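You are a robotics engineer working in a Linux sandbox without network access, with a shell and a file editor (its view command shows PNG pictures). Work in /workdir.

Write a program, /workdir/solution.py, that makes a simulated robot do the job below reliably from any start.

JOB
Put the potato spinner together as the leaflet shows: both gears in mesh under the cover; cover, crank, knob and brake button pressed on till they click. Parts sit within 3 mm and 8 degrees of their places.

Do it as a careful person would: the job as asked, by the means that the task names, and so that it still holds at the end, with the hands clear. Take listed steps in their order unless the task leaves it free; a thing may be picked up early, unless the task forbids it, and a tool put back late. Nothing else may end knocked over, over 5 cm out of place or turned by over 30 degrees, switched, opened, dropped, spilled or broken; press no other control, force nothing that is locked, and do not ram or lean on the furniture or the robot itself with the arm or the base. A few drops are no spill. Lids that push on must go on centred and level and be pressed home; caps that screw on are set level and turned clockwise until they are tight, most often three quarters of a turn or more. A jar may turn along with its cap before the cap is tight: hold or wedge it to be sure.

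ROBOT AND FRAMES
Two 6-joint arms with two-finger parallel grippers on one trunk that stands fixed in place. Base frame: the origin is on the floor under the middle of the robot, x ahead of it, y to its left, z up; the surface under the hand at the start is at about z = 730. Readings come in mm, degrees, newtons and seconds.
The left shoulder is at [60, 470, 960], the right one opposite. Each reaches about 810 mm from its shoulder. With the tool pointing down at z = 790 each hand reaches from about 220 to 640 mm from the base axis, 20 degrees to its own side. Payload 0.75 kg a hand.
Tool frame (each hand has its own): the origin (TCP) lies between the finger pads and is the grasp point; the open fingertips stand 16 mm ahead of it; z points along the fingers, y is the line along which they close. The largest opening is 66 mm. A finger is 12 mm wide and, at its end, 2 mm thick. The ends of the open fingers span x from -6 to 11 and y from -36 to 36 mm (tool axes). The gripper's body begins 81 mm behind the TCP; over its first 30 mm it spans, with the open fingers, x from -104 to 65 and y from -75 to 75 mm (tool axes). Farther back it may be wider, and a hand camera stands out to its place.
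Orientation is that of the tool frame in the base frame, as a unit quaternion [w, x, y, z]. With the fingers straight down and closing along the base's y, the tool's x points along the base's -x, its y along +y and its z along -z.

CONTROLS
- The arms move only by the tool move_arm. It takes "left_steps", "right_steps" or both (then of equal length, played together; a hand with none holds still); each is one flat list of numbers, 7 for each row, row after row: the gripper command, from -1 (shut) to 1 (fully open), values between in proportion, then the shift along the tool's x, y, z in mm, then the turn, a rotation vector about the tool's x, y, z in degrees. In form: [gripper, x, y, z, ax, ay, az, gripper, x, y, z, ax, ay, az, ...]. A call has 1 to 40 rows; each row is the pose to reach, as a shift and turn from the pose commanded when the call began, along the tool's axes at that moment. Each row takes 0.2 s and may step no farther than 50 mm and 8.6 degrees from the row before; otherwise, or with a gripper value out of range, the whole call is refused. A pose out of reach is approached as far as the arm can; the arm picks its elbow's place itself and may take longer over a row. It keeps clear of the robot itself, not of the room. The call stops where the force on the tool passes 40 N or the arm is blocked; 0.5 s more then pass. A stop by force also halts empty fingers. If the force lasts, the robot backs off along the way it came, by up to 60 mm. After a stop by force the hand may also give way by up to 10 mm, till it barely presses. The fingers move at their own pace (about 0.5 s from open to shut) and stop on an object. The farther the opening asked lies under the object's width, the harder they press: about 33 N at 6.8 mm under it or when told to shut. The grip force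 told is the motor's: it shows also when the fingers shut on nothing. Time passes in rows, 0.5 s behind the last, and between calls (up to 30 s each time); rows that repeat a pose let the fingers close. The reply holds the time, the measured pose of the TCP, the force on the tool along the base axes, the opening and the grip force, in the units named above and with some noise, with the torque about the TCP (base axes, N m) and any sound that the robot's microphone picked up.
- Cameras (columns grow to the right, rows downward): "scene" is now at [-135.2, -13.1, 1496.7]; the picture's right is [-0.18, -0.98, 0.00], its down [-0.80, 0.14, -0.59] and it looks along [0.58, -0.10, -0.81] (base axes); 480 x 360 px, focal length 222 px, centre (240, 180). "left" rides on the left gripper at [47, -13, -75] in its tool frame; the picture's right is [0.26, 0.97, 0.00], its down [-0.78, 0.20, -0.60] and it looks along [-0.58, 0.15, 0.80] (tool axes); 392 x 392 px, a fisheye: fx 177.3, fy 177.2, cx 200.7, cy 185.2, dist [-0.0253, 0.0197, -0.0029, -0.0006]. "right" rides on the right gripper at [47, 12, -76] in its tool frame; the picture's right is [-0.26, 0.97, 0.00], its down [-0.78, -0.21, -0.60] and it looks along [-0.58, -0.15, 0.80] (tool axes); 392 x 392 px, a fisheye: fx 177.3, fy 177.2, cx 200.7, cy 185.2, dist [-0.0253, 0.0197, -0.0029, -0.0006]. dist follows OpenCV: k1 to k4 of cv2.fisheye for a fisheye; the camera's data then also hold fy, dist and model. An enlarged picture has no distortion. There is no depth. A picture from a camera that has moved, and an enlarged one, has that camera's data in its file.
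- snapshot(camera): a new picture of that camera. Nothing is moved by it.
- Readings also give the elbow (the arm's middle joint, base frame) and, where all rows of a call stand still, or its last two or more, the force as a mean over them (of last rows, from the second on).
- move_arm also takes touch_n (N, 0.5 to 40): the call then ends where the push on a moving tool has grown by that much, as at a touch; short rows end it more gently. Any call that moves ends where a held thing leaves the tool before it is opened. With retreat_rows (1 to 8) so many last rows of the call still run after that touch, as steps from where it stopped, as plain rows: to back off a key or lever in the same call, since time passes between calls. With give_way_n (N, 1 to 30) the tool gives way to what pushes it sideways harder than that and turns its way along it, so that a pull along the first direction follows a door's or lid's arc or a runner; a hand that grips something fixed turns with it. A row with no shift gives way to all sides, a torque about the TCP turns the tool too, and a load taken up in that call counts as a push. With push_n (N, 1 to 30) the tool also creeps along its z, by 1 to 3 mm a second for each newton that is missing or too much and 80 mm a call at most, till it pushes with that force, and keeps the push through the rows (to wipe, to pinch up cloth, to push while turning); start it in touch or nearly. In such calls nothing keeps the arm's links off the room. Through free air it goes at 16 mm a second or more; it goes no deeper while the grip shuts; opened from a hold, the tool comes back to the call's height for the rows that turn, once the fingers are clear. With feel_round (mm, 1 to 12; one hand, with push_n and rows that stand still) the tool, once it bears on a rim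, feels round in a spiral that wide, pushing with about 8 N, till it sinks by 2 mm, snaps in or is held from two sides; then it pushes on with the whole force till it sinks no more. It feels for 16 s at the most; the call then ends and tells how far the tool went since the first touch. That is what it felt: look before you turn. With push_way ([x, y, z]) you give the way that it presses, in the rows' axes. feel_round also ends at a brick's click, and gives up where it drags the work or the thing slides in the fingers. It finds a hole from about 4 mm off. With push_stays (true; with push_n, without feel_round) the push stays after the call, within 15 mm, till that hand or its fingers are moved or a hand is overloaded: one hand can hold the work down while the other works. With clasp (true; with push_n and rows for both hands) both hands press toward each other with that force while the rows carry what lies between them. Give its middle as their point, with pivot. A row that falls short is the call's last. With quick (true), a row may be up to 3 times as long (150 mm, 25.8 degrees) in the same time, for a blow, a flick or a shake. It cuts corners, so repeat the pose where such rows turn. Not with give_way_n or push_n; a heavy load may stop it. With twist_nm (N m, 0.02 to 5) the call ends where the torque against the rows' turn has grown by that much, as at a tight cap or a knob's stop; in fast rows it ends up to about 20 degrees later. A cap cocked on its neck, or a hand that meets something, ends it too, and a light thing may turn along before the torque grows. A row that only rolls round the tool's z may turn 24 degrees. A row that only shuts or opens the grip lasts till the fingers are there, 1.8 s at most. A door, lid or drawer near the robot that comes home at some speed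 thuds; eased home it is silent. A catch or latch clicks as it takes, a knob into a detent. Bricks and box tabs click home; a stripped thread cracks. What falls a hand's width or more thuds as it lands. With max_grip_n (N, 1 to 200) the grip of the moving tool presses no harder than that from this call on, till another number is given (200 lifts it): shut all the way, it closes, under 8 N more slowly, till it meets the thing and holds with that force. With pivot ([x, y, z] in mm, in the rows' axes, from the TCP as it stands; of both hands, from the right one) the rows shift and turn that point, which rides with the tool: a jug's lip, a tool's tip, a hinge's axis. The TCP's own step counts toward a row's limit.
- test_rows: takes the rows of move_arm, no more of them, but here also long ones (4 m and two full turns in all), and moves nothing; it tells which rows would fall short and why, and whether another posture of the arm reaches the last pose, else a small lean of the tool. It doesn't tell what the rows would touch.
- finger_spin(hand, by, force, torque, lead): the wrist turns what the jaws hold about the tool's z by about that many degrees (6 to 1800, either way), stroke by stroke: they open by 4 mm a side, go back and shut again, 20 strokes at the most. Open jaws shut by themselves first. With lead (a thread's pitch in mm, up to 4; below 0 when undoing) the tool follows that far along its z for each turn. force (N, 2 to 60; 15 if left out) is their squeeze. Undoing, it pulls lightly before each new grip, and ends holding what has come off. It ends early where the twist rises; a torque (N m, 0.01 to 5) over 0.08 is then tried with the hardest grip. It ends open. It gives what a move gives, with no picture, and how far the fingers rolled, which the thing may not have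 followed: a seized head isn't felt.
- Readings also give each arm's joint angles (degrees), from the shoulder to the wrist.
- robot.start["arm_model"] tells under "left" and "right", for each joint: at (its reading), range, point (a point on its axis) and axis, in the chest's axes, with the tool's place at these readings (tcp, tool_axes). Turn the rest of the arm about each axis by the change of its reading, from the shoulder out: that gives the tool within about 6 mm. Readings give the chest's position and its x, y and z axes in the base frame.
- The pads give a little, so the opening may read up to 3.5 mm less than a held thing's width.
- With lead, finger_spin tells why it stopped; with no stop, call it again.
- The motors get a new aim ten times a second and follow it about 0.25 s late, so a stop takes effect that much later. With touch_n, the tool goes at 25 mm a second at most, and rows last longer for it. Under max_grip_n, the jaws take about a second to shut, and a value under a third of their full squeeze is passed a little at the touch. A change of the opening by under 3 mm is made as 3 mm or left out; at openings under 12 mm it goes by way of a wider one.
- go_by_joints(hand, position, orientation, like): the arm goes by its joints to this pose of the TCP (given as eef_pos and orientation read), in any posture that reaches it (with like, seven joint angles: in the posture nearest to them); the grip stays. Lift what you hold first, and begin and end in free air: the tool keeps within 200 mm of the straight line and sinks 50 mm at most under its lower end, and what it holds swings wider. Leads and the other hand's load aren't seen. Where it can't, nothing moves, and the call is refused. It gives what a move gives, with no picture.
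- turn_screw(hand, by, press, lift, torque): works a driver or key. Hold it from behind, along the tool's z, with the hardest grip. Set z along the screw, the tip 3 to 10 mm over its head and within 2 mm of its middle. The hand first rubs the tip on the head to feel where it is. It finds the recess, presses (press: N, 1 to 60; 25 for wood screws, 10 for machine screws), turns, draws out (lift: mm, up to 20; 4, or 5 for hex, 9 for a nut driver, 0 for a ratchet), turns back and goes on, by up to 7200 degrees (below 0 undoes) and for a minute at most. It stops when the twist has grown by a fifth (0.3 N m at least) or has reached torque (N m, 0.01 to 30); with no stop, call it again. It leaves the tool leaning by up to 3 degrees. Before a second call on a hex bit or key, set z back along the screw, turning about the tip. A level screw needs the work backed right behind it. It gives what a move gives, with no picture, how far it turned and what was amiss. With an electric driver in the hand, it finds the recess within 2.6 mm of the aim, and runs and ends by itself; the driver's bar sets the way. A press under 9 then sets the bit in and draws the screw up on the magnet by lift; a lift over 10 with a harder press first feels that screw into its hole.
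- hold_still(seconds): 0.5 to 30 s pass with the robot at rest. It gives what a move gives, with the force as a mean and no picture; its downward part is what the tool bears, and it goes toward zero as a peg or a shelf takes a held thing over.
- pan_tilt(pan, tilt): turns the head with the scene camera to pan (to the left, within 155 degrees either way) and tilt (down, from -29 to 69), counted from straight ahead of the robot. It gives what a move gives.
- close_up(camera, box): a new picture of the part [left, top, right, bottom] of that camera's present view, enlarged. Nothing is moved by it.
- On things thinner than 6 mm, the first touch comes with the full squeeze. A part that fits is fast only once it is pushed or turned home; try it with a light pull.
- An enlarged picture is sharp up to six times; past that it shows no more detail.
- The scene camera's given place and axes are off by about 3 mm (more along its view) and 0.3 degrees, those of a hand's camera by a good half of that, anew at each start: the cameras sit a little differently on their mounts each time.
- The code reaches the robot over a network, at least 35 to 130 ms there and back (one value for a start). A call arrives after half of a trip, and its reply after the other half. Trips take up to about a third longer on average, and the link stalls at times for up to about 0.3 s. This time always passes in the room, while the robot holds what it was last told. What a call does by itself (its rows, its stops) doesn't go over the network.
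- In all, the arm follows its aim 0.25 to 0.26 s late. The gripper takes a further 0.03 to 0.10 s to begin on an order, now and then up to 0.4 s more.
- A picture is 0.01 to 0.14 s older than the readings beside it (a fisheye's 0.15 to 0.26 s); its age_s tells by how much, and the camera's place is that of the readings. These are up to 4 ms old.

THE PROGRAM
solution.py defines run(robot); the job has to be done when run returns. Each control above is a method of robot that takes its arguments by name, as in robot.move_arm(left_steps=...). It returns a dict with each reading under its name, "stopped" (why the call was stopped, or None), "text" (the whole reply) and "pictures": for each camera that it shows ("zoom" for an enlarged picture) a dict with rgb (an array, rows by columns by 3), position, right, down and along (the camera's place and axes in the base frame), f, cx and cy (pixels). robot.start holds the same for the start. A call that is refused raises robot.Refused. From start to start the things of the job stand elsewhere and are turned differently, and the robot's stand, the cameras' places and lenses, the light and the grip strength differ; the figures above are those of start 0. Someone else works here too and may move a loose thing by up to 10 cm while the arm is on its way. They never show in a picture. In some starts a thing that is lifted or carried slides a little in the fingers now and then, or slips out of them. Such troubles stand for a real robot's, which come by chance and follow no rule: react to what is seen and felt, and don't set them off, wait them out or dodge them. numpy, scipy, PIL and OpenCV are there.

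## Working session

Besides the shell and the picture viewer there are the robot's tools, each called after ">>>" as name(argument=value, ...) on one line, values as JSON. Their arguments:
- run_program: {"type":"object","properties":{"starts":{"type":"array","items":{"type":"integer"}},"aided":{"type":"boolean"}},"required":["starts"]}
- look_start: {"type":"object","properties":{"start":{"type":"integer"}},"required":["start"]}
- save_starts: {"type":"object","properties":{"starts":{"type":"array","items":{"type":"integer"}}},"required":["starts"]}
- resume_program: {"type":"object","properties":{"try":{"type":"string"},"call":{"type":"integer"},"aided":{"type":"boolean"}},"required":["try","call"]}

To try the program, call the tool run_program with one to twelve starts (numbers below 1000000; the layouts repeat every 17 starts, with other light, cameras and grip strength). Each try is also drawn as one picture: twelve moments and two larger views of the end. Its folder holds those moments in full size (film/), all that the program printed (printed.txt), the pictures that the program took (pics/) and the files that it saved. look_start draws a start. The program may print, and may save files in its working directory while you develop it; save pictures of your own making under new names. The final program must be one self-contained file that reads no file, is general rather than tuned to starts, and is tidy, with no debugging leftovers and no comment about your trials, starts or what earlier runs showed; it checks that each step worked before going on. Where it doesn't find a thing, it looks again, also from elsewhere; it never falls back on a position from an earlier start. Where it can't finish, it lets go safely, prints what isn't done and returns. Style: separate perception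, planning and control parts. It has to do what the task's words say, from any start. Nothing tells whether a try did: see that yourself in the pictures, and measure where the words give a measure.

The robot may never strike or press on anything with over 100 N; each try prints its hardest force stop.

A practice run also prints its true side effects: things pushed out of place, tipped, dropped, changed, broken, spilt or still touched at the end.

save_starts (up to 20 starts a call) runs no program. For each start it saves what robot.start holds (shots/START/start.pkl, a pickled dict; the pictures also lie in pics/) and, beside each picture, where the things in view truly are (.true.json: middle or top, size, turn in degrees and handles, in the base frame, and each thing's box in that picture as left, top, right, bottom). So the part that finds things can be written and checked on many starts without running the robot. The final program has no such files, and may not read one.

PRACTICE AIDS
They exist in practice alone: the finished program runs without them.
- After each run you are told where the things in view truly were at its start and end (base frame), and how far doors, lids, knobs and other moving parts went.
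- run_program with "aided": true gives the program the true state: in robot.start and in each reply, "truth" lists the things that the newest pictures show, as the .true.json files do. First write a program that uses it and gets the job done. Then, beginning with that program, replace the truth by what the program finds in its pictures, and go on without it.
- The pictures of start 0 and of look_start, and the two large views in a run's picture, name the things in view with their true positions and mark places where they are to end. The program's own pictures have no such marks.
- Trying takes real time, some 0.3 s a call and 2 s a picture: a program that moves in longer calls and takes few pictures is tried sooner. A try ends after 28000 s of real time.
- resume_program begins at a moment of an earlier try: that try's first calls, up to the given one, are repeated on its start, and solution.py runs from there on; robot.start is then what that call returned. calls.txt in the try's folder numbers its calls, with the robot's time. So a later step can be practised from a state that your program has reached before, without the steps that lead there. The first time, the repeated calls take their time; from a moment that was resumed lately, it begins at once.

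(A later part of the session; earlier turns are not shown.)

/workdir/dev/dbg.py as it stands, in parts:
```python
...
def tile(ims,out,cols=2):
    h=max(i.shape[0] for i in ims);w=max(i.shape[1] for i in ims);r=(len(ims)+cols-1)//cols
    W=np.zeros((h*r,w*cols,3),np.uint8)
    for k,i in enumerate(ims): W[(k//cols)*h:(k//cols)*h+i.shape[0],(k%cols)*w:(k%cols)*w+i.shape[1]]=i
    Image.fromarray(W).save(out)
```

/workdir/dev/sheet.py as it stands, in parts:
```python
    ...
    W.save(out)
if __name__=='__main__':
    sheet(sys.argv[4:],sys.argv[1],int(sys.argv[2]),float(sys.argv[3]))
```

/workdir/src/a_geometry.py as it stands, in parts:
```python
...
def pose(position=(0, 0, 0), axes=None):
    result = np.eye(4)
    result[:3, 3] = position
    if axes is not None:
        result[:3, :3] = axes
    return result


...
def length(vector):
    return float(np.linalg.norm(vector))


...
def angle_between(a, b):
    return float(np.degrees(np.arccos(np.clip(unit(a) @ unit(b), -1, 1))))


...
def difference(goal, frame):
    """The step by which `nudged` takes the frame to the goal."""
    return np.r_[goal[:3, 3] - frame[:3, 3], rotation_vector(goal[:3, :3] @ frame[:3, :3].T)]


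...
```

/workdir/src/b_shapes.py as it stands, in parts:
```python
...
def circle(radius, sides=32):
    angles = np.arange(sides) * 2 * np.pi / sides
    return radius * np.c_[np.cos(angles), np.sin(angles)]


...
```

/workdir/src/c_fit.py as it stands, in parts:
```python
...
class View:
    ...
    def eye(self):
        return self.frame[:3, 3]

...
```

View /workdir/start0/pics/000_scene.png

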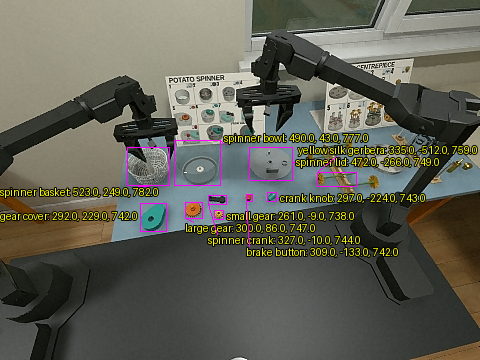

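```bash
cd /workdir; ls pics runs/00[2-8]*; cat dev/models0.py dev/models1.py dev/pfit.py; cat shots/0/pics/000_scene.true.json | head -c 3000
```

```text
pics:
a.png
b.png
sheet0.png
sheet9.png

runs/002_start1:
pics

runs/003_start1:
calls.txt
film
film.png
pics
printed.txt
solution.py

runs/004_start1:
calls.txt
film
film.png
pics
printed.txt
solution.py

runs/005_start0:
calls.txt
film
film.png
log.pkl
pics
printed.txt
solution.py

runs/006_start0:
calls.txt
film
film.png
log.pkl
pics
printed.txt
solution.py

runs/006_start13:
calls.txt
film
film.png
log.pkl
pics
printed.txt
solution.py

runs/006_start6:
calls.txt
film
film.png
log.pkl
pics
printed.txt
solution.py

runs/007_start0:
calls.txt
film
film.png
log.pkl
out.txt
pics
printed.txt
radial.npy
side.npy
solution.py
z.npy

runs/008_start0:
calls.txt
film
film.png
log.pkl
out.txt
pics
printed.txt
solution.py
import sys; sys.path[:0]=['/workdir/src','/workdir/dev']
from c_fit import *
P0={
'large gear':dict(r0=27,w0=2.0,w1=1.6,r2=32,w2=.8,h=12,hr=10,hz=23,sq=6,sz=32,sq2=4.6,top=34,ph=0),
'small gear':dict(r0=12,w0=1.7,w1=1.6,r2=17,w2=.7,h=11,hr=10,top=16,sq=4.5,ph=0),
'gear cover':dict(R=38.5,r=24,d=45.5,h=24,hole=10.5),
'spinner crank':dict(R=13,h=14,w=8,a0=0,a1=10,r=10,d=45,pr=4,pz=26.5,pr2=2.6,top=28),
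'crank knob':dict(r=10.5,z1=18,R=13.5,z2=28,r3=9,top=34,hole=4.3,hole2=5.5),
'brake button':dict(r=9,z1=10,R=12,z2=22,r3=9.5,top=24),
'spinner lid':dict(R=95,t=3,sk=88,cr=12,ch=3,hole=6.5,d=45.5,br=12,bh=3,pr=4,pz=18,sx=-10,sy=-62,sr=13,si=9.5,sh=10,hx=-58,hw=6,hl=28,hh=26),
'spinner basket':dict(R=80,z=76,ri=77,r0=70,cr=11,cz=80,nr=6,nz=92,sq=4.2,sz=102,sq2=3,top=104),
'spinner bowl':dict(R=92,z=94,r0=82,f0=66,f1=74,br=14,b0=4,b1=8,pr=4,pz=14,top=19),
}
def build(n,p):
    g=type('P',(),p)
    if n=='large gear':
        return Shape(prism(gear_outline(24,[(g.r0,g.w0),(30,g.w1),(g.r2,g.w2)],g.ph),0,g.h),lathe((g.hr,g.h),(g.hr,g.hz),(0,g.hz)),
            loft((oblong(g.sq,g.sq),g.hz),(oblong(g.sq,g.sq),g.sz),(oblong(g.sq2,g.sq2),g.top),(oblong(0,0),g.top)))
    if n=='small gear':
        return Shape(prism(gear_outline(12,[(g.r0,g.w0),(15,g.w1),(g.r2,g.w2)],g.ph),0,g.h),
            loft((circle(g.hr),g.h),(circle(g.hr),g.top),(square(g.sq),g.top),(square(g.sq),g.h)))
    if n=='gear cover':
        o=pear_outline(g.R,g.r,g.d);hole=unit(o)*g.hole
        return Shape(loft((o,0),(o,g.h),(hole,g.h),(hole,g.h-2)))
    if n=='spinner crank':
        return Shape(lathe((0,0),(g.R,0),(g.R,g.h),(0,g.h)),prism(oblong(g.d/2,g.w),g.a0,g.a1-.01,at=(g.d/2,0)),
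            lathe((0,g.a0),(g.r,g.a0),(g.r,g.a1),(0,g.a1),at=(g.d,0)),lathe((g.pr,g.a1),(g.pr,g.pz),(g.pr2,g.top),(0,g.top),at=(g.d,0),sides=24))
    if n=='crank knob':
        return Shape(lathe((g.hole,12),(g.hole,1.2),(g.hole2,0),(g.r,0),(g.r,g.z1),(g.R,g.z2),(g.r3,g.top),(0,g.top)))
    if n=='brake button':
        return Shape(lathe((0,0),(g.r,0),(g.r,g.z1),(g.R,g.z1),(g.R,g.z2),(g.r3,g.top),(0,g.top)))
    if n=='spinner lid':
        return Shape(lathe((0,-g.t),(g.R,-g.t),(g.R,0),(g.cr,0),(g.cr,g.ch),(g.hole,g.ch),(g.hole,-g.t),sides=64),
            lathe((g.br,0),(g.br,g.bh),(g.pr,g.bh),(g.pr,g.pz-1.2),(g.pr-1.2,g.pz),(0,g.pz),at=(g.d,0)),
            lathe((g.sr,0),(g.sr,g.sh),(g.si,g.sh),(g.si,0.1),(0,0.1),at=(g.sx,g.sy)),prism(oblong(g.hw,g.hl),0,g.hh,at=(g.hx,0)))
    if n=='spinner basket':
        return Shape(lathe((g.R,g.z-3),(g.R,g.z),(g.ri,g.z),(g.ri,g.z-3),sides=64),lathe((g.cr,4),(g.cr,g.cz),(g.nr,g.cz),(g.nr,g.nz),(0,g.nz)),
            loft((oblong(g.sq,g.sq),g.nz),(oblong(g.sq,g.sq),g.sz),(oblong(g.sq2,g.sq2),g.top),(oblong(0,0),g.top)))
    if n=='spinner bowl':
        return Shape(lathe((g.f1,0),(g.f0,0),sides=64),lathe((g.br,g.b0),(g.br,g.b1),(g.pr,g.b1),(g.pr,g.pz),(1,g.top),(0,g.top)),lathe((g.R,g.z),(g.R-2,g.z),sides=64))
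from models0 import *
P1={k:dict(v) for k,v in P0.items()}
P1['large gear'].update(r0=27.1,w0=1.9,w1=1.65,w2=.63,h=10,hr=10,hz=21,sq=6,sz=32,sq2=4.6,top=34,ph=7.5)
P1['small gear'].update(r0=12.1,w0=1.85,w1=1.75,w2=.65,h=10,hr=10,top=16,sq=4.25)
P1['gear cover'].update(r=23.7,d=45.6,hole=10.8)
P1['spinner crank'].update(h=15,w=7.6,a1=11,r=9,d=46,pr=3.8,pz=26.8,pr2=2.7)
P1['brake button'].update(r=9,z1=11,z2=22,r3=9)
P1['spinner lid'].update(t=2.1,cr=11.5,ch=3,hole=6.4,d=45.7,br=11.7,bh=3.3,pr=3.85,pz=20,sx=-12,sy=-61.6,sr=12.7,si=9.4,sh=9.5,hx=-56.5,hw=5.6,hl=24.5,hh=25.5)
P1['spinner basket'].update(z=75,ri=77.5,cr=12,cz=78,nr=6.3,nz=90,sq=4.1)
P1['spinner bowl'].update(br=15,f0=65,f1=76.4,b0=4,b1=8.5,pz=15.4,top=19.5)
def tpose(t):
    n=t['name'];T=pose([t['centre'][0],t['centre'][1],730])@turn(z=t['yaw'])
    if n=='gear cover':T=T@shift(15.4)
    if n=='spinner crank':T=T@shift(-21)
    if n=='spinner lid':T=T@shift(z=12)
    if n=='crank knob':T=T@shift(z=13)@turn(y=-84)@shift(z=-17)
    return T
def combine(items): return Shape(*[apply(T,l) for s,T in items for l in s.lofts])
def finger_blockers(tool,gap):
    out=[]
    for sg in (1,-1):
        rings=[np.c_[oblong(hx,hy)+[cx,sg*(gap/2+hy-2)],np.full(4,z)] for hx,hy,cx,z in [(0,0,0,-90),(45,25,0,-90),(10,5,2,19),(0,0,2,19)]]
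        out.append((Shape(rings),tool))
    return out
from dbg import *
def pfit(build,p,obs,fixed=(),sig0=1.5,stages=(8,5,4,3,3,2.5),priors=None):
    "obs: list of (view,T). returns params, poses"
    p=dict(p);p0=dict(p);keys=[k for k in p if k not in fixed];Ts=[T.copy() for v,T in obs];T0=[T.copy() for T in Ts]
    n=len(keys)+6*len(obs)
    for st in stages:
        s=build(p);cs=[];idx=[]
        for (v,_),T in zip(obs,Ts):
            c=Contour(v,s,T,spacing=2,most=1500);c.find_edges(np.ceil(st));cs.append(c);idx.append((s.last[0][c.keep],s.last[1][c.keep]))
        pts=lambda s,i:s.start[idx[i][0]]+(s.end-s.start)[idx[i][0]]*idx[i][1][:,None]
        J=[np.zeros((len(c.points),n)) for c in cs]
        for a,k in enumerate(keys):
            q=dict(p);q[k]+=0.003;s2=build(q)
            if len(s2.start)!=len(s.start):print('topology',k);continue
            for i,c in enumerate(cs):
                J[i][:,a]=np.sum((c.view.project(apply(Ts[i],pts(s2,i)))-c.pixels)*c.normals,1)/0.003
        for i,c in enumerate(cs):J[i][:,len(keys)+6*i:len(keys)+6*i+6]=c.gradient(Ts[i])
        J=np.concatenate(J)
        for sg in np.geomspace(st/2,st/4,4):
            s=build(p)
            for i,c in enumerate(cs):c.points=pts(s,i)
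            m,t=map(np.concatenate,zip(*[c.match(T,sg) for c,T in zip(cs,Ts)]))
            w=t/sg**2/5
            H=J.T@(J*w[:,None]);g=J.T@(w*m)
            for a,k in enumerate(keys):H[a,a]+=1/sig0**2;g[a]+=(p0[k]-p[k])/sig0**2
            for i in range(len(obs)):
                o=len(keys)+6*i;Pm=leeway(20,20,4,4) if priors is None else priors[i];H[o:o+6,o:o+6]+=Pm;g[o:o+6]+=Pm@difference(T0[i],Ts[i])
            d=np.linalg.solve(H,g)
            for a,k in enumerate(keys):p[k]+=d[a]
            Ts=[nudged(T,d[len(keys)+6*i:][:6]) for i,T in enumerate(Ts)]
    sd=np.sqrt(np.diag(np.linalg.inv(H)))
    print('score %.2f rms %.2f'%(t.mean(),np.sqrt((t*m*m).sum()/t.sum())),' '.join('%s=%.2f(%.2f)'%(k,p[k],sd[a]) for a,k in enumerate(keys)))
    return p,Ts
def locate0(v,s,T,yaws=(0,),R=160,scales=(0.93,1,1.07)):
    best=None
    for a in yaws:
      for k in scales:
        T1=pose(T[:3,3],rotation([0,0,a])@T[:3,:3])
        T1[:3,3]=v.eye+(T1[:3,3]-v.eye)*k
        sc,d=slide(v,s,T1,R)
        if best is None or sc>best[0]:best=(sc,d,T1,a)
    sc,d,T1,a=best
    c=v.project(T1[:3,3]);T1[:3,3]=v.eye+v.rays(c+d)*length(T1[:3,3]-v.eye)
    return T1
{"time_s": 0.0, "things": [{"name": "spinner bowl", "centre": [490.0, 43.0, 777.0], "size": [184.0, 184.0, 94.0], "yaw": -91.0, "tilt": 0, "foot_top_z": [730.0, 824.0], "box": [174, 140, 220, 185]}, {"name": "spinner basket", "centre": [523.0, 249.0, 782.0], "size": [160.0, 160.0, 104.0], "yaw": 83.0, "tilt": 0, "foot_top_z": [730.0, 834.0], "box": [127, 147, 169, 185]}, {"name": "spinner lid", "centre": [472.0, -266.0, 749.0], "size": [190.0, 190.0, 38.0], "yaw": -7.0, "tilt": 0, "foot_top_z": [730.0, 768.0], "box": [249, 147, 292, 180]}, {"name": "small gear", "centre": [261.0, -9.0, 738.0], "size": [34.0, 34.0, 16.0],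 "yaw": 25.0, "tilt": 0, "foot_top_z": [730.0, 746.0], "box": [214, 210, 223, 219]}, {"name": "large gear", "centre": [300.0, 86.0, 747.0], "size": [64.0, 64.0, 34.0], "yaw": -168.0, "tilt": 0, "foot_top_z": [730.0, 764.0], "box": [185, 202, 202, 218]}, {"name": "gear cover", "centre": [292.0, 229.0, 742.0], "size": [108.0, 77.0, 24.0], "yaw": 146.0, "tilt": 0, "foot_top_z": [730.0, 754.0], "box": [140, 203, 166, 231]}, {"name": "spinner crank", "centre": [327.0, -10.0, 744.0], "size": [68.0, 26.0, 28.0], "yaw": 74.0, "tilt": 0, "foot_top_z": [730.0, 758.0], "box": [208, 195, 226, 204]}, {"name": "crank knob", "centre": [297.0, -224.0, 743.0], "size": [27.0, 27.0, 34.0], "yaw": 121.0, "tilt": 84, "foot_top_z": [727.0, 758.0], "box": [267, 192, 276, 201]}, {"name": "brake button", "centre": [309.0, -133.0, 742.0], "size": [24.0, 24.0, 24.0], "yaw": -158.0, "tilt": 0, "foot_top_z": [730.0, 754.0], "box": [246, 194, 252, 201]}, {"name": "yellow silk gerbera", "centre": [335.0, -512.0, 759.0], "size": [57.0, 60.0, 164.0], "yaw": 106.0, "tilt": 90, "foot_top_z": [730.0, 787.0], "box": [317, 172, 356, 186]}]}
```

```bash
cd /workdir; ls runs/003_start1/pics runs/004_start1/pics | head -60; cat runs/003_start1/calls.txt | cut -c1-150 | head -30
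```

```text
runs/003_start1/pics:
000_left.json
000_left.png
000_right.json
000_right.png
000_scene.json
000_scene.png
003_scene.json
003_scene.png

runs/004_start1/pics:
000_left.json
000_left.png
000_right.json
000_right.png
000_scene.json
000_scene.png
003_scene.json
003_scene.png
004_zoom.json
004_zoom.png
005_zoom.json
005_zoom.png
006_zoom.json
006_zoom.png
007_zoom.json
007_zoom.png
008_zoom.json
008_zoom.png
009_zoom.json
009_zoom.png
010_zoom.json
010_zoom.png
011_zoom.json
011_zoom.png
012_zoom.json
012_zoom.png
013_zoom.json
013_zoom.png
014_zoom.json
014_zoom.png
015_zoom.json
015_zoom.png
1 2.2 s move_arm
2 3.4 s pan_tilt
3 3.5 s snapshot
```

View /workdir/pics/sheet0.png

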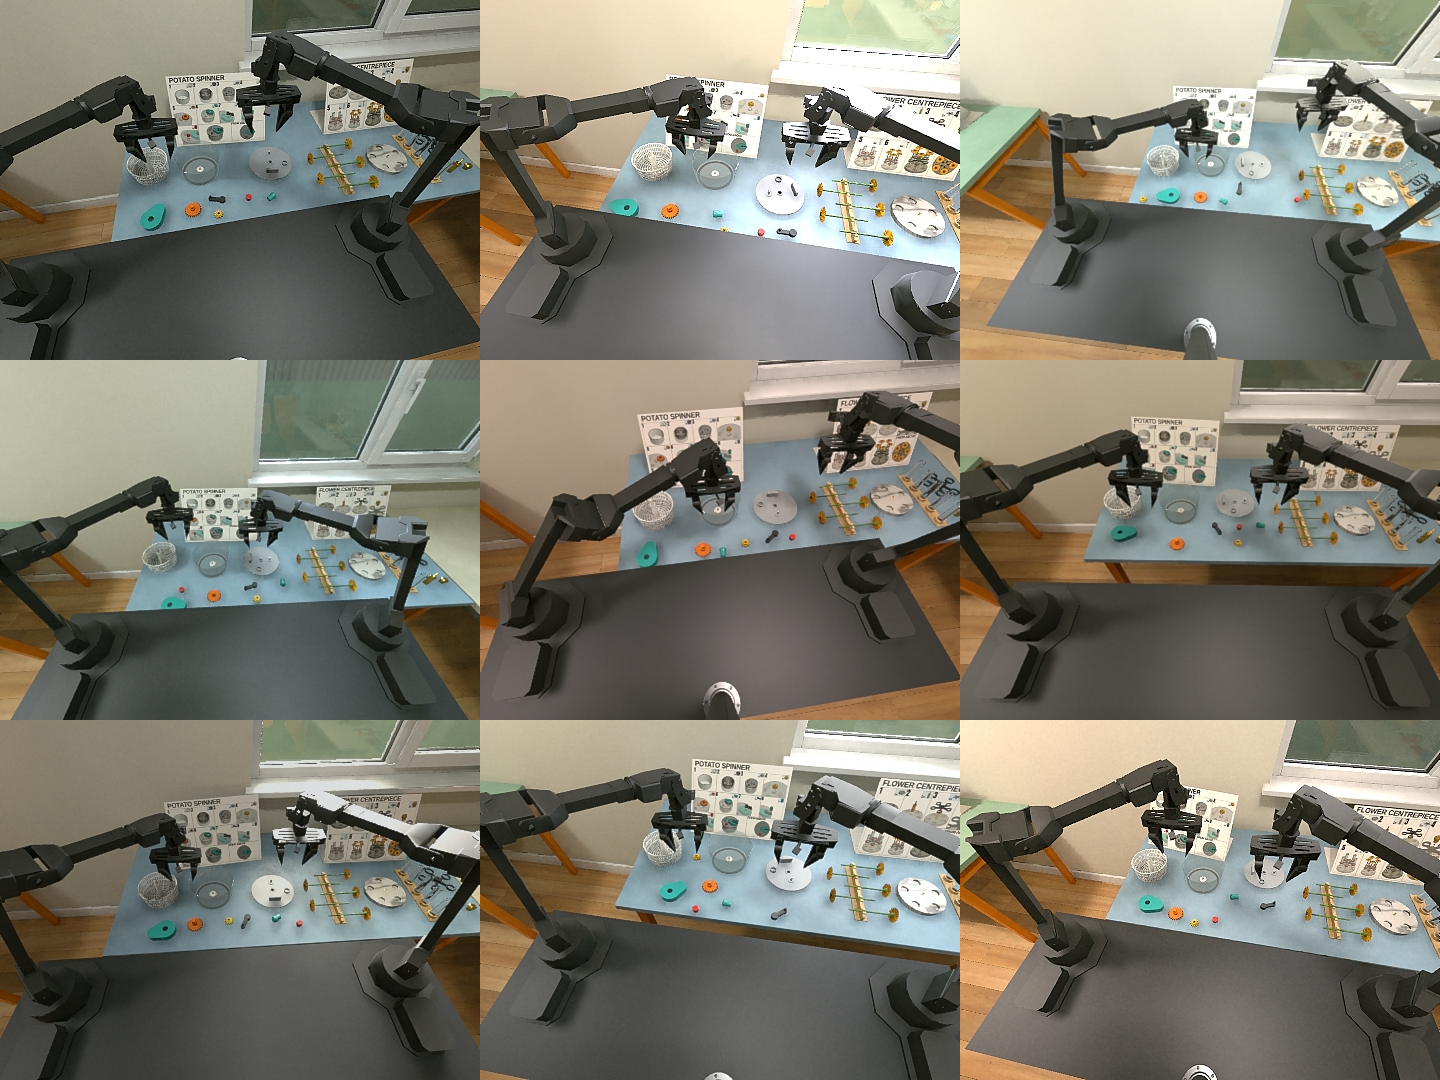

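```bash
cd /workdir; python -c "
import sys; sys.path.insert(0,'dev')
from dbg import *
ims=[np.array(Image.open('runs/004_start1/pics/%03d_zoom.png'%i).convert('RGB')) for i in range(4,16)]
tile(ims[:6],'pics/a.png',3);tile(ims[6:],'pics/b.png',3)"
```

```text
(no output)
```

View /workdir/pics/a.png

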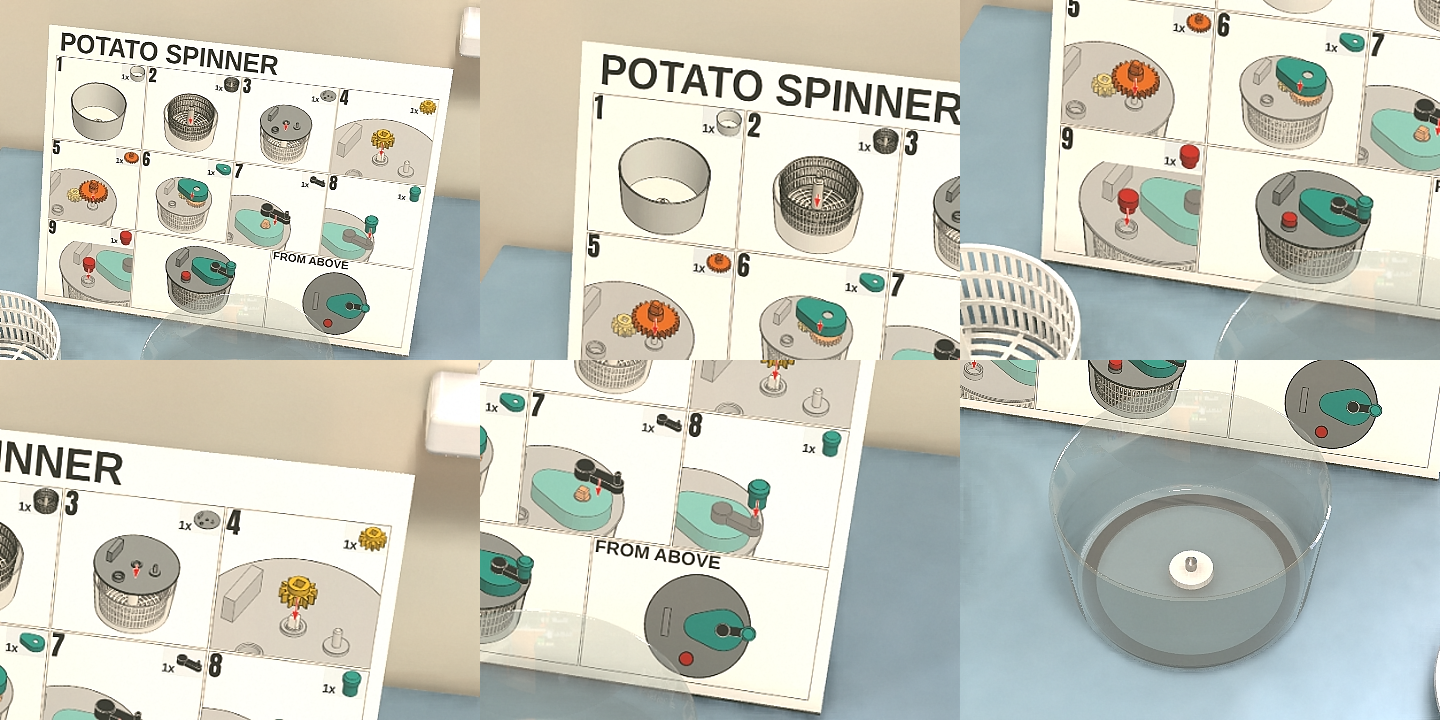

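```bash
cd /workdir; cat > dev/maps.py <<'EOF'
from dbg import *
import json,glob
def truth(n):
    d={}
    for f in sorted(glob.glob('/workdir/shots/%d/pics/000_*.true.json'%n)):
        for t in json.load(open(f))['things']: d[t['name']]=t
    return d
if __name__=='__main__':
    ims=[]
    for n in range(17):
        d=truth(n);im=np.full((260,440,3),255,np.uint8);s=.36
        px=lambda x,y:(int(200-y*s),int(255-(x-150)*s))
        for sy in (470,-470):
            for D in (560,630,700): cv2.circle(im,px(60,sy),int(D*s),(200,200,255) if sy>0 else (255,200,200),1,cv2.LINE_AA)
        cv2.line(im,px(200,600),px(200,-700),(0,0,0),1)
        for k,t in d.items():
            c=t['centre'];a=np.radians(t['yaw']);u=np.array([np.cos(a),np.sin(a)])
            col={'large gear':(255,120,0),'small gear':(200,200,0),'gear cover':(0,160,140),'crank knob':(0,160,140),'brake button':(255,0,0),'spinner crank':(0,0,0)}.get(k,(90,90,90))
            if k in('gear cover','spinner crank') or not(k.startswith('spinner') or k.endswith('gear') or k in('crank knob','brake button')):
                sz=t['size'];hx,hy=(sz[0]/2,sz[1]/2) if t['tilt']<45 else (sz[2]/2,sz[0]/2)
                P=[px(*(np.array(c[:2])+u*hx*i+np.array([-u[1],u[0]])*hy*j)) for i,j in((1,1),(1,-1),(-1,-1),(-1,1))]
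                cv2.polylines(im,[np.array(P)],True,col,1,cv2.LINE_AA)
            else: cv2.circle(im,px(*c[:2]),int(t['size'][0]/2*s),col,1,cv2.LINE_AA)
            if k in('gear cover','spinner crank','crank knob','spinner lid'): cv2.line(im,px(*c[:2]),px(*(np.array(c[:2])+u*50)),col,1,cv2.LINE_AA)
        cv2.putText(im,str(n),(4,14),0,.5,(0,0,0));cv2.rectangle(im,(0,0),(439,259),(0,0,0));ims.append(im)
        print(n,' '.join('%s(%d,%d,%d)'%(k.split()[-1][:4] if 'gear' not in k[4:] else k[:5],*t['centre'][:2],t['yaw']) for k,t in d.items()))
    tile(ims,'/workdir/pics/a.png',4)
EOF
cd dev; python maps.py
```

```text
0 bowl(490,43,-91) bask(523,249,83) lid(472,-266,-7) small(261,-9,25) large(300,86,-168) cove(292,229,146) cran(327,-10,74) knob(297,-224,121) butt(309,-133,-158) gerb(335,-512,106)
1 bowl(471,127,-173) bask(466,387,-101) lid(415,-139,107) small(221,50,173) large(269,260,61) cove(247,430,-96) cran(254,-166,90) knob(282,84,-81) butt(236,-77,115) gerb(390,-422,-74) rest(390,-392,-90) leaf(691,171,-91)
2 bowl(487,12,0) bask(461,254,-123) lid(505,-208,-89) small(247,311,-74) large(286,47,-72) cove(273,198,-80) cran(350,-137,-7) knob(271,-62,61) butt(311,-398,68) gerb(280,-572,-74) rest(390,-542,-90) leaf(720,21,-88)
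3 bowl(452,112,102) bask(487,378,125) lid(462,-144,-96) small(247,-98,-44) large(273,96,93) cove(231,267,86) cran(310,-76,109) knob(321,-231,-9) butt(305,246,177) gerb(445,-412,106) leaf(715,68,-91) rest(390,-442,-90)
4 bowl(449,-75,-64) bask(463,185,-162) lid(435,-322,178) small(273,-161,72) large(269,7,-157) cove(271,213,167) cran(287,-270,127) knob(243,-68,174) butt(270,-347,46) gerb(500,-622,-74) rest(390,-592,-90) leaf(705,-9,-91)
5 bowl(596,103,-89) bask(615,367,-10) lid(654,-156,-90) small(414,-150,76) large(406,105,157) cove(454,336,100) cran(490,-65,-153) knob(510,-258,-93) butt(497,-162,-177) gerb(430,-472,-74) rest(540,-442,-90)
6 bowl(489,73,-88) bask(503,301,-119) lid(490,-191,1) small(346,8,3) large(340,145,82) cove(312,270,-73) cran(339,-58,152) knob(342,-184,-58) butt(310,-270,133) gerb(550,-472,-74) rest(440,-442,-90) leaf(775,50,-84)
7 bowl(578,76,-86) bask(573,362,-93) lid(540,-177,-168) small(569,219,133) large(422,133,-178) cove(374,268,130) cran(334,-143,-52) knob(348,55,-95) butt(304,166,21) gerb(545,-412,106)
8 bowl(505,115,-104) bask(520,369,6) lid(596,-163,-88) small(273,110,-77) large(304,196,-96) cove(324,307,87) cran(412,-183,-66) knob(428,-37,-75) butt(298,29,136) gerb(385,-412,106)
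9 bowl(507,53,-19) bask(542,287,-88) lid(531,-196,-91) small(314,-341,-12) large(313,159,-49) cove(320,302,-151) cran(341,-154,-105) knob(348,42,100) butt(362,-277,-96) gerb(495,-462,106) rest(440,-492,-90)
10 bowl(586,109,85) bask(566,357,178) lid(540,-123,93) small(342,-143,-140) large(421,238,-109) cove(373,374,136) cran(438,92,-71) knob(379,87,53) butt(381,19,7) gerb(435,-412,106)
11 bowl(473,72,-92) bask(515,314,-133) lid(473,-140,-92) small(321,-181,8) large(313,115,143) cove(305,332,-44) cran(298,-53,154) knob(328,-241,8) butt(544,-337,-100) gerb(495,-462,106) rest(440,-492,-90)
12 bowl(494,43,-16) bask(541,292,-173) lid(547,-232,-11) small(250,91,13) large(273,229,-75) cove(280,346,-150) cran(316,-205,37) knob(316,7,-144) butt(306,114,27) gerb(495,-462,106)
13 bowl(572,-8,-83) bask(555,221,-102) lid(577,-226,93) small(420,16,101) large(378,100,-89) cove(367,256,18) cran(382,-116,78) knob(379,-286,174) butt(395,-357,-48) gerb(545,-512,106)
14 bowl(558,82,-128) bask(591,338,-161) lid(593,-210,-100) small(443,-162,-163) large(352,92,41) cove(382,290,169) cran(425,-290,-5) knob(410,-79,179) butt(328,-65,-50) gerb(545,-462,106)
15 bowl(495,50,110) bask(520,350,-180) lid(536,-234,13) small(314,-64,12) large(304,132,-92) cove(341,298,163) cran(306,30,141) knob(279,-195,-142) butt(377,-140,-9) gerb(495,-462,106) rest(440,-492,-90)
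16 bowl(541,146,165) bask(571,362,-88) lid(552,-106,-76) small(377,-76,10) large(366,232,-93) cove(405,395,78) cran(341,-5,23) knob(343,-180,74) butt(384,118,-162) gerb(545,-362,106)
```

View /workdir/pics/a.png

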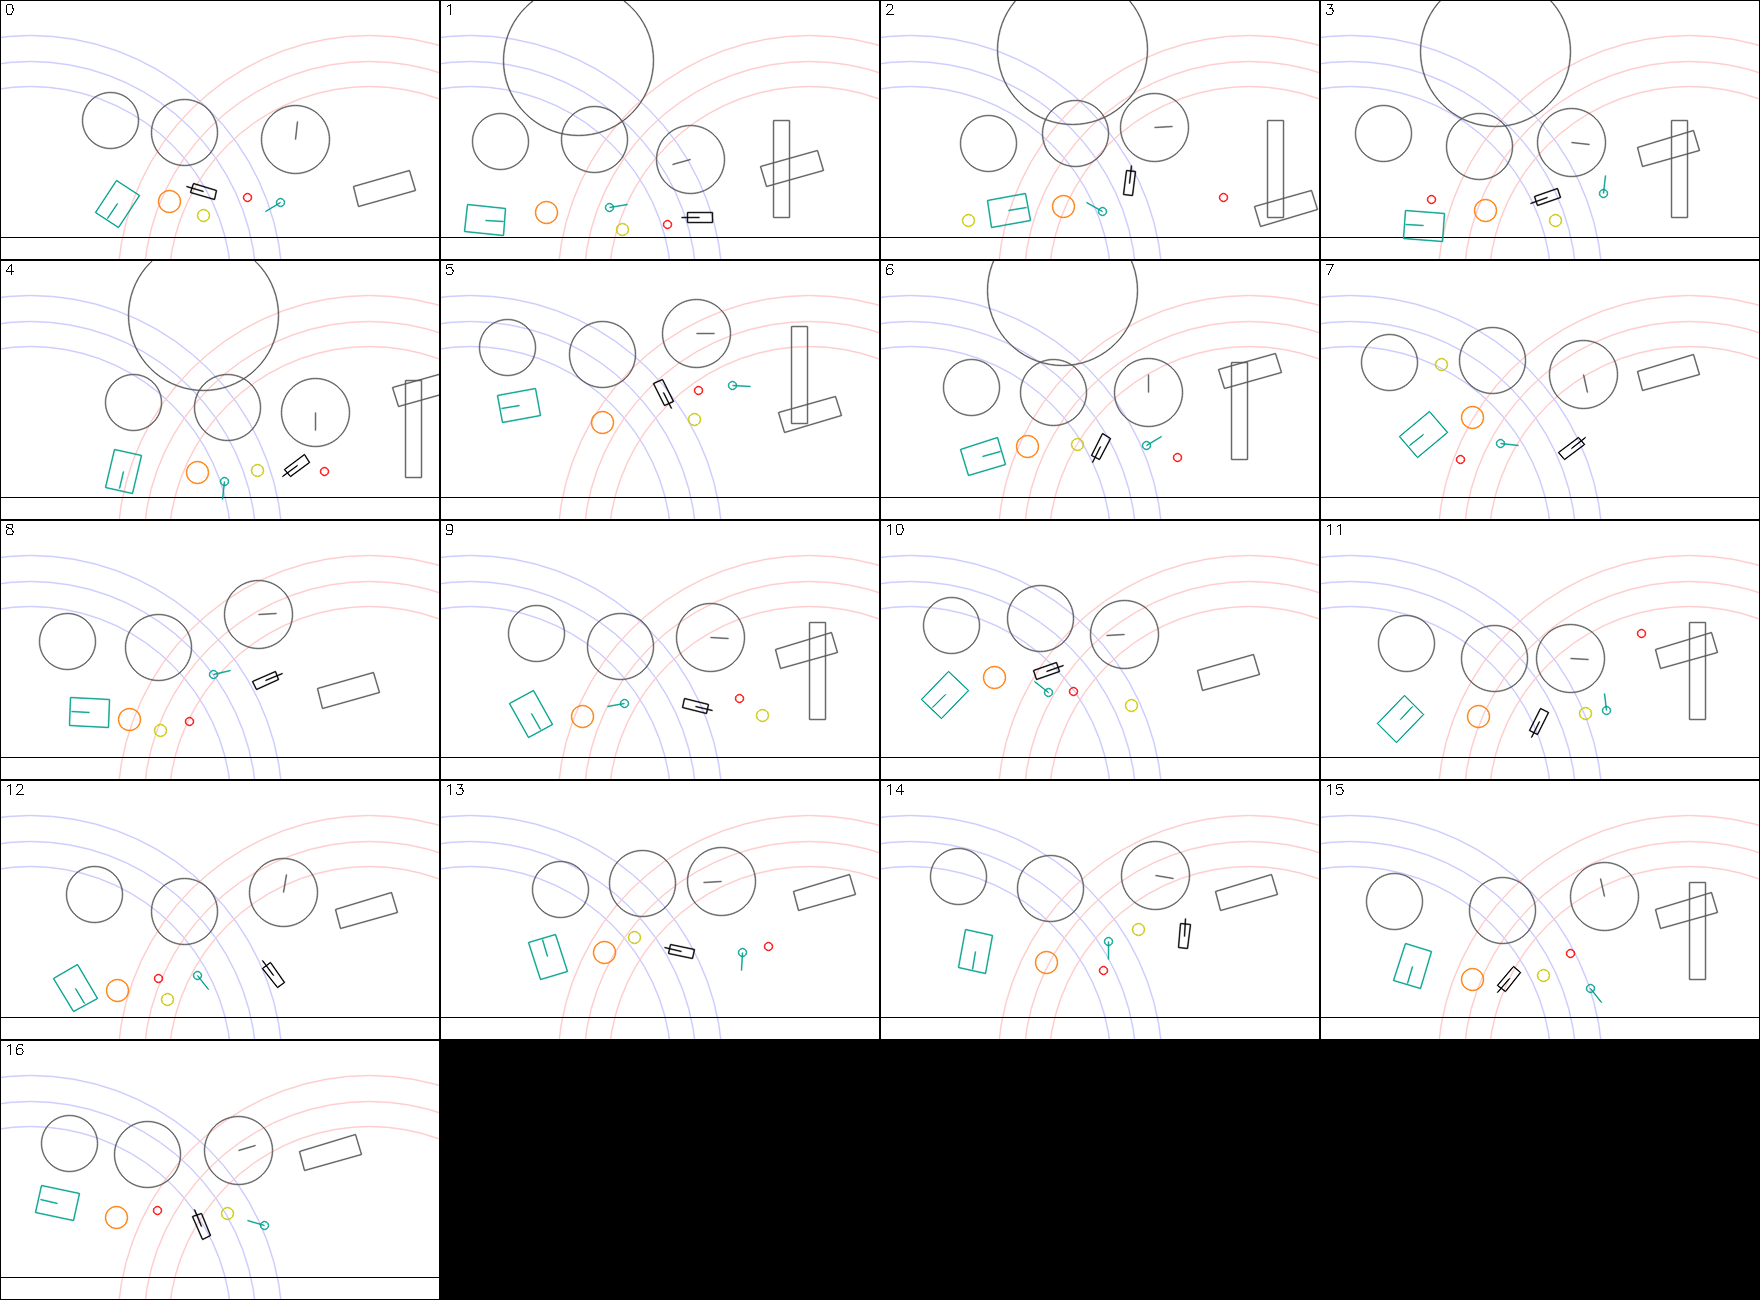

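```bash
cd /workdir/dev; python -c "
from dbg import *
L=pickle.load(open('../runs/008_start0/log.pkl','rb'))
s=L['start']
print({k:v for k,v in s.items() if k not in('pictures','truth','text')})
print({k:v for k,v in s['pictures']['left'].items() if k!='rgb'})
m=[e for e in L['log'] if e[0]=='move'][5]
print(m[4]['text'][:900]); print(list(m[4].keys()))
for n in (1,5,9):
    s=pickle.load(open('../shots/%d/start.pkl'%n,'rb'));print(s['chest position'],s['chest axes'],s['left_eef_pos'],s['right_eef_pos'],s['head pan, tilt'],s['pictures']['scene']['position'])
"
```

```text
{'stopped': None, 'time_s': 0.0, 'left_eef_pos': [327.4, 132.8, 1022.9], 'left_orientation': [-0.007, 0.001, 1.0, 0.008], 'left_contact_force': [0.6, -0.4, 0.0], 'left_wrist_torque': [-0.02, 0.0, 0.01], 'left_finger_gap': 65.9, 'left_grip_force': 0.1, 'left_joint angles': [51.5, 15.0, 0.0, 77.3, 0.1, 89.0, 51.4], 'left_elbow': [144.1, 363.9, 1234.2], 'right_eef_pos': [313.5, -164.1, 1094.0], 'right_orientation': [-0.006, -0.003, 1.0, -0.007], 'right_contact_force': [0.2, -0.2, 0.6], 'right_wrist_torque': [0.01, 0.0, 0.0], 'right_finger_gap': 65.9, 'right_grip_force': 0.1, 'right_joint angles': [50.3, 8.8, 0.0, 72.2, 0.1, 100.1, 50.0], 'right_elbow': [127.0, -388.9, 1247.1], 'chest position': [0.2, 0.0, 959.9], 'chest axes': [[1.0, 0.0004, 0.0], [-0.0004, 1.0, 0.0], [0.0, 0.0, 1.0]], 'head pan, tilt': [-10.3, 54.1], 'arm_model': {'left': {'at': [51.54, 14.99, 0.0, 77.29, 0.06, 88.98, 51.36], 'range': [[-175.0, 175.0], [-104.0, 70.0], [0.0, 0.0], [2.0, 178.0], [-175.0, 175.0], [-105.0, 126.0], [-175.0, 175.0]], 'point': [[60.0, 470.0, -48.1], [60.0, 470.0, 0.0], [60.0, 470.0, 0.0], [144.1, 364.2, 274.4], [268.3, 207.7, 266.4], [330.5, 129.5, 262.4], [329.0, 131.2, 157.7]], 'axis': [[0.0, 0.0, -1.0], [0.783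, 0.622, 0.0], [0.0, 0.0, 0.0], [0.783, 0.622, 0.0], [-0.6215, 0.7824, 0.0398], [0.783, 0.622, -0.0011], [0.0145, -0.0165, 0.9998]], 'slides': [False, False, False, False, False, False, False], 'tcp': [327.7, 132.7, 62.7], 'tool_axes': [[-0.9999, 0.0022, 0.0138], [0.0025, 0.9999, 0.0164], [-0.0137, 0.0164, -0.9998]]}, 'right': {'at': [50.31, 8.83, 0.0, 72.24, 0.07, 100.08, 50.03], 'range': [[-175.0, 175.0], [-104.0, 70.0], [0.0, 0.0], [2.0, 178.0], [-175.0, 175.0], [-105.0, 126.0], [-175.0, 175.0]], 'point': [[60.0, -470.0, -48.0], [60.0, -470.0, 0.0], [60.0, -470.0, 0.0], [127.0, -389.3, 287.3], [253.2, -237.2, 318.4], [316.2, -161.2, 333.9], [314.8, -162.8, 229.2]], 'axis': [[0.0, 0.0, 1.0], [-0.7695, 0.6386, 0.0], [0.0, 0.0, 0.0], [-0.7695, 0.6386, 0.0], [0.6309, 0.7602, 0.1553], [-0.7697, 0.6385, 0.0012], [-0.0137, -0.0146, -0.9998]], 'slides': [False, False, False, False, False, False, False], 'tcp': [313.6, -164.1, 134.2], 'tool_axes': [[-0.9999, -0.0042, 0.013], [-0.0044, 0.9999, -0.0145], [-0.0129, -0.0146, -0.9998]]}}}
{'position': array([ 280.7,  119.4, 1098.1]), 'right': array([-0.25,  0.97,  0.02]), 'down': array([0.78, 0.19, 0.59]), 'along': array([ 0.57,  0.17, -0.81]), 'f': 177.3, 'cx': 200.7, 'cy': 185.2, 'fy': 177.2, 'dist': array([-0.03,  0.02, -0.  , -0.  ]), 'model': 'fisheye', 'age_s': 0.214}
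time_s: 21.7
left_eef_pos: [329.9, 299.1, 993.2]
left_orientation: [-0.007, 0.005, 1.0, 0.005]
left_contact_force: [5.1, -4.1, 0.6]
left_mean force: [5.3, -3.7, 0.55]
left_wrist_torque: [0.02, -0.06, -0.07]
left_finger_gap: 65.9
left_grip_force: 0.1
left_joint angles: [32.4, -5.2, 0.0, 109.0, -0.1, 77.3, 31.8]
left_elbow: [86.8, 453.0, 1263.9]
right_eef_pos: [329.3, -429.9, 1001.6]
right_orientation: [-0.005, 0.0, 1.0, 0.006]
right_contact_force: [1.7, 0.3, 0.5]
right_mean force: [1.71, 0.77, -0.04]
right_wrist_torque: [-0.06, 0.06, -0.04]
right_finger_gap: 65.9
right_grip_force: 0.0
right_joint angles: [7.9, -14.8, 0.0, 117.1, 0.8, 78.2, 7.6]
right_elbow: [41.1, -473.0, 1265.0]
left joints allow a turn about the tool's z of: [200.0, -140.0]
chest position: [0.2, 0.0, 959.9]
chest axes: [[1.0, 0.0, 0.0], [0.0, 1.0, 0.0], [0.0, 0.0, 1.0]]
head pan, tilt: [5.0, 45.1]
['stopped', 'text', 'time_s', 'left_eef_pos', 'left_orientation', 'left_contact_force', 'left_mean force', 'left_wrist_torque', 'left_finger_gap', 'left_grip_force', 'left_joint angles', 'left_elbow', 'right_eef_pos', 'right_orientation', 'right_contact_force', 'right_mean force', 'right_wrist_torque', 'right_finger_gap', 'right_grip_force', 'right_joint angles', 'right_elbow', "left joints allow a turn about the tool's z of", 'chest position', 'chest axes', 'head pan, tilt', 'truth']
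[0.2, -0.1, 959.9] [[1.0, 0.0, 0.0], [0.0, 1.0, 0.0], [0.0, 0.0, 1.0]] [319.4, 152.2, 1012.3] [319.9, -149.1, 1037.8] [9.4, 52.4] [-133.3   12.2 1499. ]
[0.0, -0.2, 960.2] [[1.0, 0.0, 0.0], [0.0, 1.0, 0.0], [0.0, 0.0, 1.0]] [373.8, 186.8, 1001.1] [363.9, -204.5, 1028.8] [0.9, 53.6] [-133.5    1.2 1497.4]
[-0.1, 0.0, 960.1] [[1.0, 0.0004, 0.0], [-0.0004, 1.0, 0.0], [0.0, 0.0, 1.0]] [337.2, 105.0, 1031.0] [367.5, -198.9, 1013.9] [-10.4, 51.7] [-132.9  -13.7 1499.8]
```

```bash
cd /workdir; cat > src/e_linkage.py <<'EOF'
from a_geometry import *
# ============================================================================
# Planning: the arms' kinematics
# ============================================================================


def spun(axis, angles):
    """Rotation matrices about the x, y or z axis (0, 1, 2) for an array of angles."""
    angles = np.radians(angles)
    first, second = (axis + 1) % 3, (axis + 2) % 3
    matrices = np.zeros(np.shape(angles) + (3, 3))
    matrices[..., axis, axis] = 1
    matrices[..., first, first] = matrices[..., second, second] = np.cos(angles)
    matrices[..., second, first], matrices[..., first, second] = np.sin(angles), -np.sin(angles)
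    return matrices


class Linkage:
    """Waist, shoulder, elbow, forearm roll, wrist pitch and tool roll. All methods take arrays of poses too."""

    def __init__(self, start, side):
        model = start["arm_model"][side]
        used = [0, 1, 3, 4, 5, 6]
        shoulder, elbow, wrist = np.array(model["point"])[[1, 3, 5]]
        self.shoulder = shoulder + start["chest position"]
        self.upper, self.fore, self.hand = length(elbow - shoulder), length(wrist - elbow), length(model["tcp"] - wrist)
        self.crook = model["at"][3] - angle_between(elbow - shoulder, wrist - elbow)
        self.limits = np.array(model["range"])[used]
        self.senses = np.array([np.sign(model["axis"][0][2]), 1, 1, np.sign(model["axis"][4] @ (wrist - elbow)), 1,
                                np.sign(model["axis"][6] @ (model["tcp"] - wrist))])
        self.used = used

    def bones(self, joints):
        """The elbow, the wrist and the tool's pose."""
        waist, shoulder, elbow, forearm, pitch, roll = np.moveaxis(np.asarray(joints, float), -1, 0)
        swung = spun(2, waist)
        fore = swung @ spun(1, shoulder + elbow)
        elbow = self.shoulder + self.upper * (swung @ spun(1, shoulder + self.crook))[..., 2]
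        wrist = elbow + self.fore * fore[..., 2]
        tool = np.zeros(np.shape(waist) + (4, 4))
        tool[..., :3, :3] = fore @ spun(2, forearm) @ spun(1, pitch) @ spun(2, roll)
        tool[..., :3, 3], tool[..., 3, 3] = wrist + self.hand * tool[..., :3, 2], 1
        return elbow, wrist, tool

    def tool(self, joints):
        return self.bones(joints)[2]

    def joints(self, tool):
        """The joint angles for a pose of the tool. Where it is out of reach, the elbow comes out straight."""
        x, y, z = np.moveaxis(tool[..., :3, 3] - self.hand * tool[..., :3, 2] - self.shoulder, -1, 0)
        cosine = (x * x + y * y + z * z - self.upper ** 2 - self.fore ** 2) / (2 * self.upper * self.fore)
        bend = np.arccos(np.clip(cosine, -1, 1))
        lean = np.arctan2(np.hypot(x, y), z) - np.arctan2(self.fore * np.sin(bend), self.upper + self.fore * np.cos(bend))
        waist, lean, bend = np.degrees([np.arctan2(y, x), lean, bend])
        rest = np.swapaxes(spun(2, waist) @ spun(1, lean + bend), -1, -2) @ tool[..., :3, :3]
        wrist = np.degrees([np.arctan2(rest[..., 1, 2], rest[..., 0, 2]), np.arccos(np.clip(rest[..., 2, 2], -1, 1)),
                            np.arctan2(rest[..., 2, 1], -rest[..., 2, 0])])
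        return np.stack([waist, lean - self.crook, bend + self.crook, *wrist], axis=-1)

    def jacobian(self, joints):
        """The tool's shift and turn for each degree of each joint."""
        tool = self.tool(joints)
        return np.column_stack([difference(moved, tool) * 100 for moved in self.tool(joints + np.eye(6) / 100)])
EOF
cd dev; python -c "
from dbg import *
from e_linkage import *
import lib0
L=pickle.load(open('../runs/007_start0/log.pkl','rb'))
s=L['start']
for h in ('left','right'):
    k=Linkage(s,h);print(k.upper,k.fore,k.hand,k.crook,k.senses)
    E=[];F=[]
    for e in L['log']:
        if e[0]!='move':continue
        r=e[4];q=np.array(r[h+'_joint angles'])[k.used]*k.senses;T=lib0.pose(r,h)
        E.append(k.joints(T)-q);F.append(np.r_[difference(T,k.tool(q))])
    E=np.array(E);F=np.array(F);print(len(E),E.mean(0),E.std(0),F.mean(0),F.std(0))
    print(np.array([e[4][h+'_eef_pos'] for e in L['log'] if e[0]=='move'])[-8:].tolist())
    print(np.array([e[4][h+'_joint angles'] for e in L['log'] if e[0]=='move'])[-4:].tolist())
"
```

```text
305.87875048783627 299.9550799703182 199.74526277236214 11.21937842098697 [-1.  1.  1. -1.  1. -1.]
165 [-0.02 -0.05  0.1   0.   -0.11 -0.06] [0.04 0.06 0.11 0.06 0.1  0.07] [-0.14 -0.09  0.07 -0.06 -0.02  0.04] [0.27 0.29 0.4  0.06 0.05 0.06]
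[[398.6, 146.9, 751.8], [398.4, 147.5, 747.9], [398.6, 147.5, 747.7], [398.8, 147.4, 747.6], [398.4, 147.4, 747.9], [398.5, 147.3, 747.9], [398.6, 147.3, 747.7], [393.2, 152.1, 862.7]]
[[45.3, 35.6, 0.0, 104.1, -8.9, 26.0, 22.4], [45.3, 35.6, 0.0, 104.1, -8.9, 25.9, 22.4], [45.3, 35.6, 0.0, 104.1, -8.9, 25.8, 22.4], [45.3, 20.6, 0.0, 102.4, -5.6, 43.4, 18.7]]
305.8476418087934 299.99634997779555 199.73797836165258 11.232451783435955 [1. 1. 1. 1. 1. 1.]
165 [ 0.02 -0.05  0.04 -0.01 -0.01  0.06] [0.03 0.05 0.03 0.04 0.04 0.06] [-0.16  0.02  0.04 -0.01 -0.02 -0.04] [0.07 0.13 0.16 0.04 0.06 0.06]
[[329.4, -430.5, 1002.4], [329.4, -430.5, 1002.4], [329.4, -430.5, 1002.4], [329.4, -430.5, 1002.4], [329.4, -430.6, 1002.4], [329.4, -430.5, 1002.4], [329.4, -430.5, 1002.4], [329.4, -430.5, 1002.4]]
[[7.7, -15.0, 0.0, 117.1, 0.9, 78.2, 7.4], [7.7, -15.0, 0.0, 117.1, 0.9, 78.2, 7.4], [7.7, -15.0, 0.0, 117.1, 0.9, 78.2, 7.4], [7.7, -15.0, 0.0, 117.1, 0.9, 78.2, 7.4]]
```

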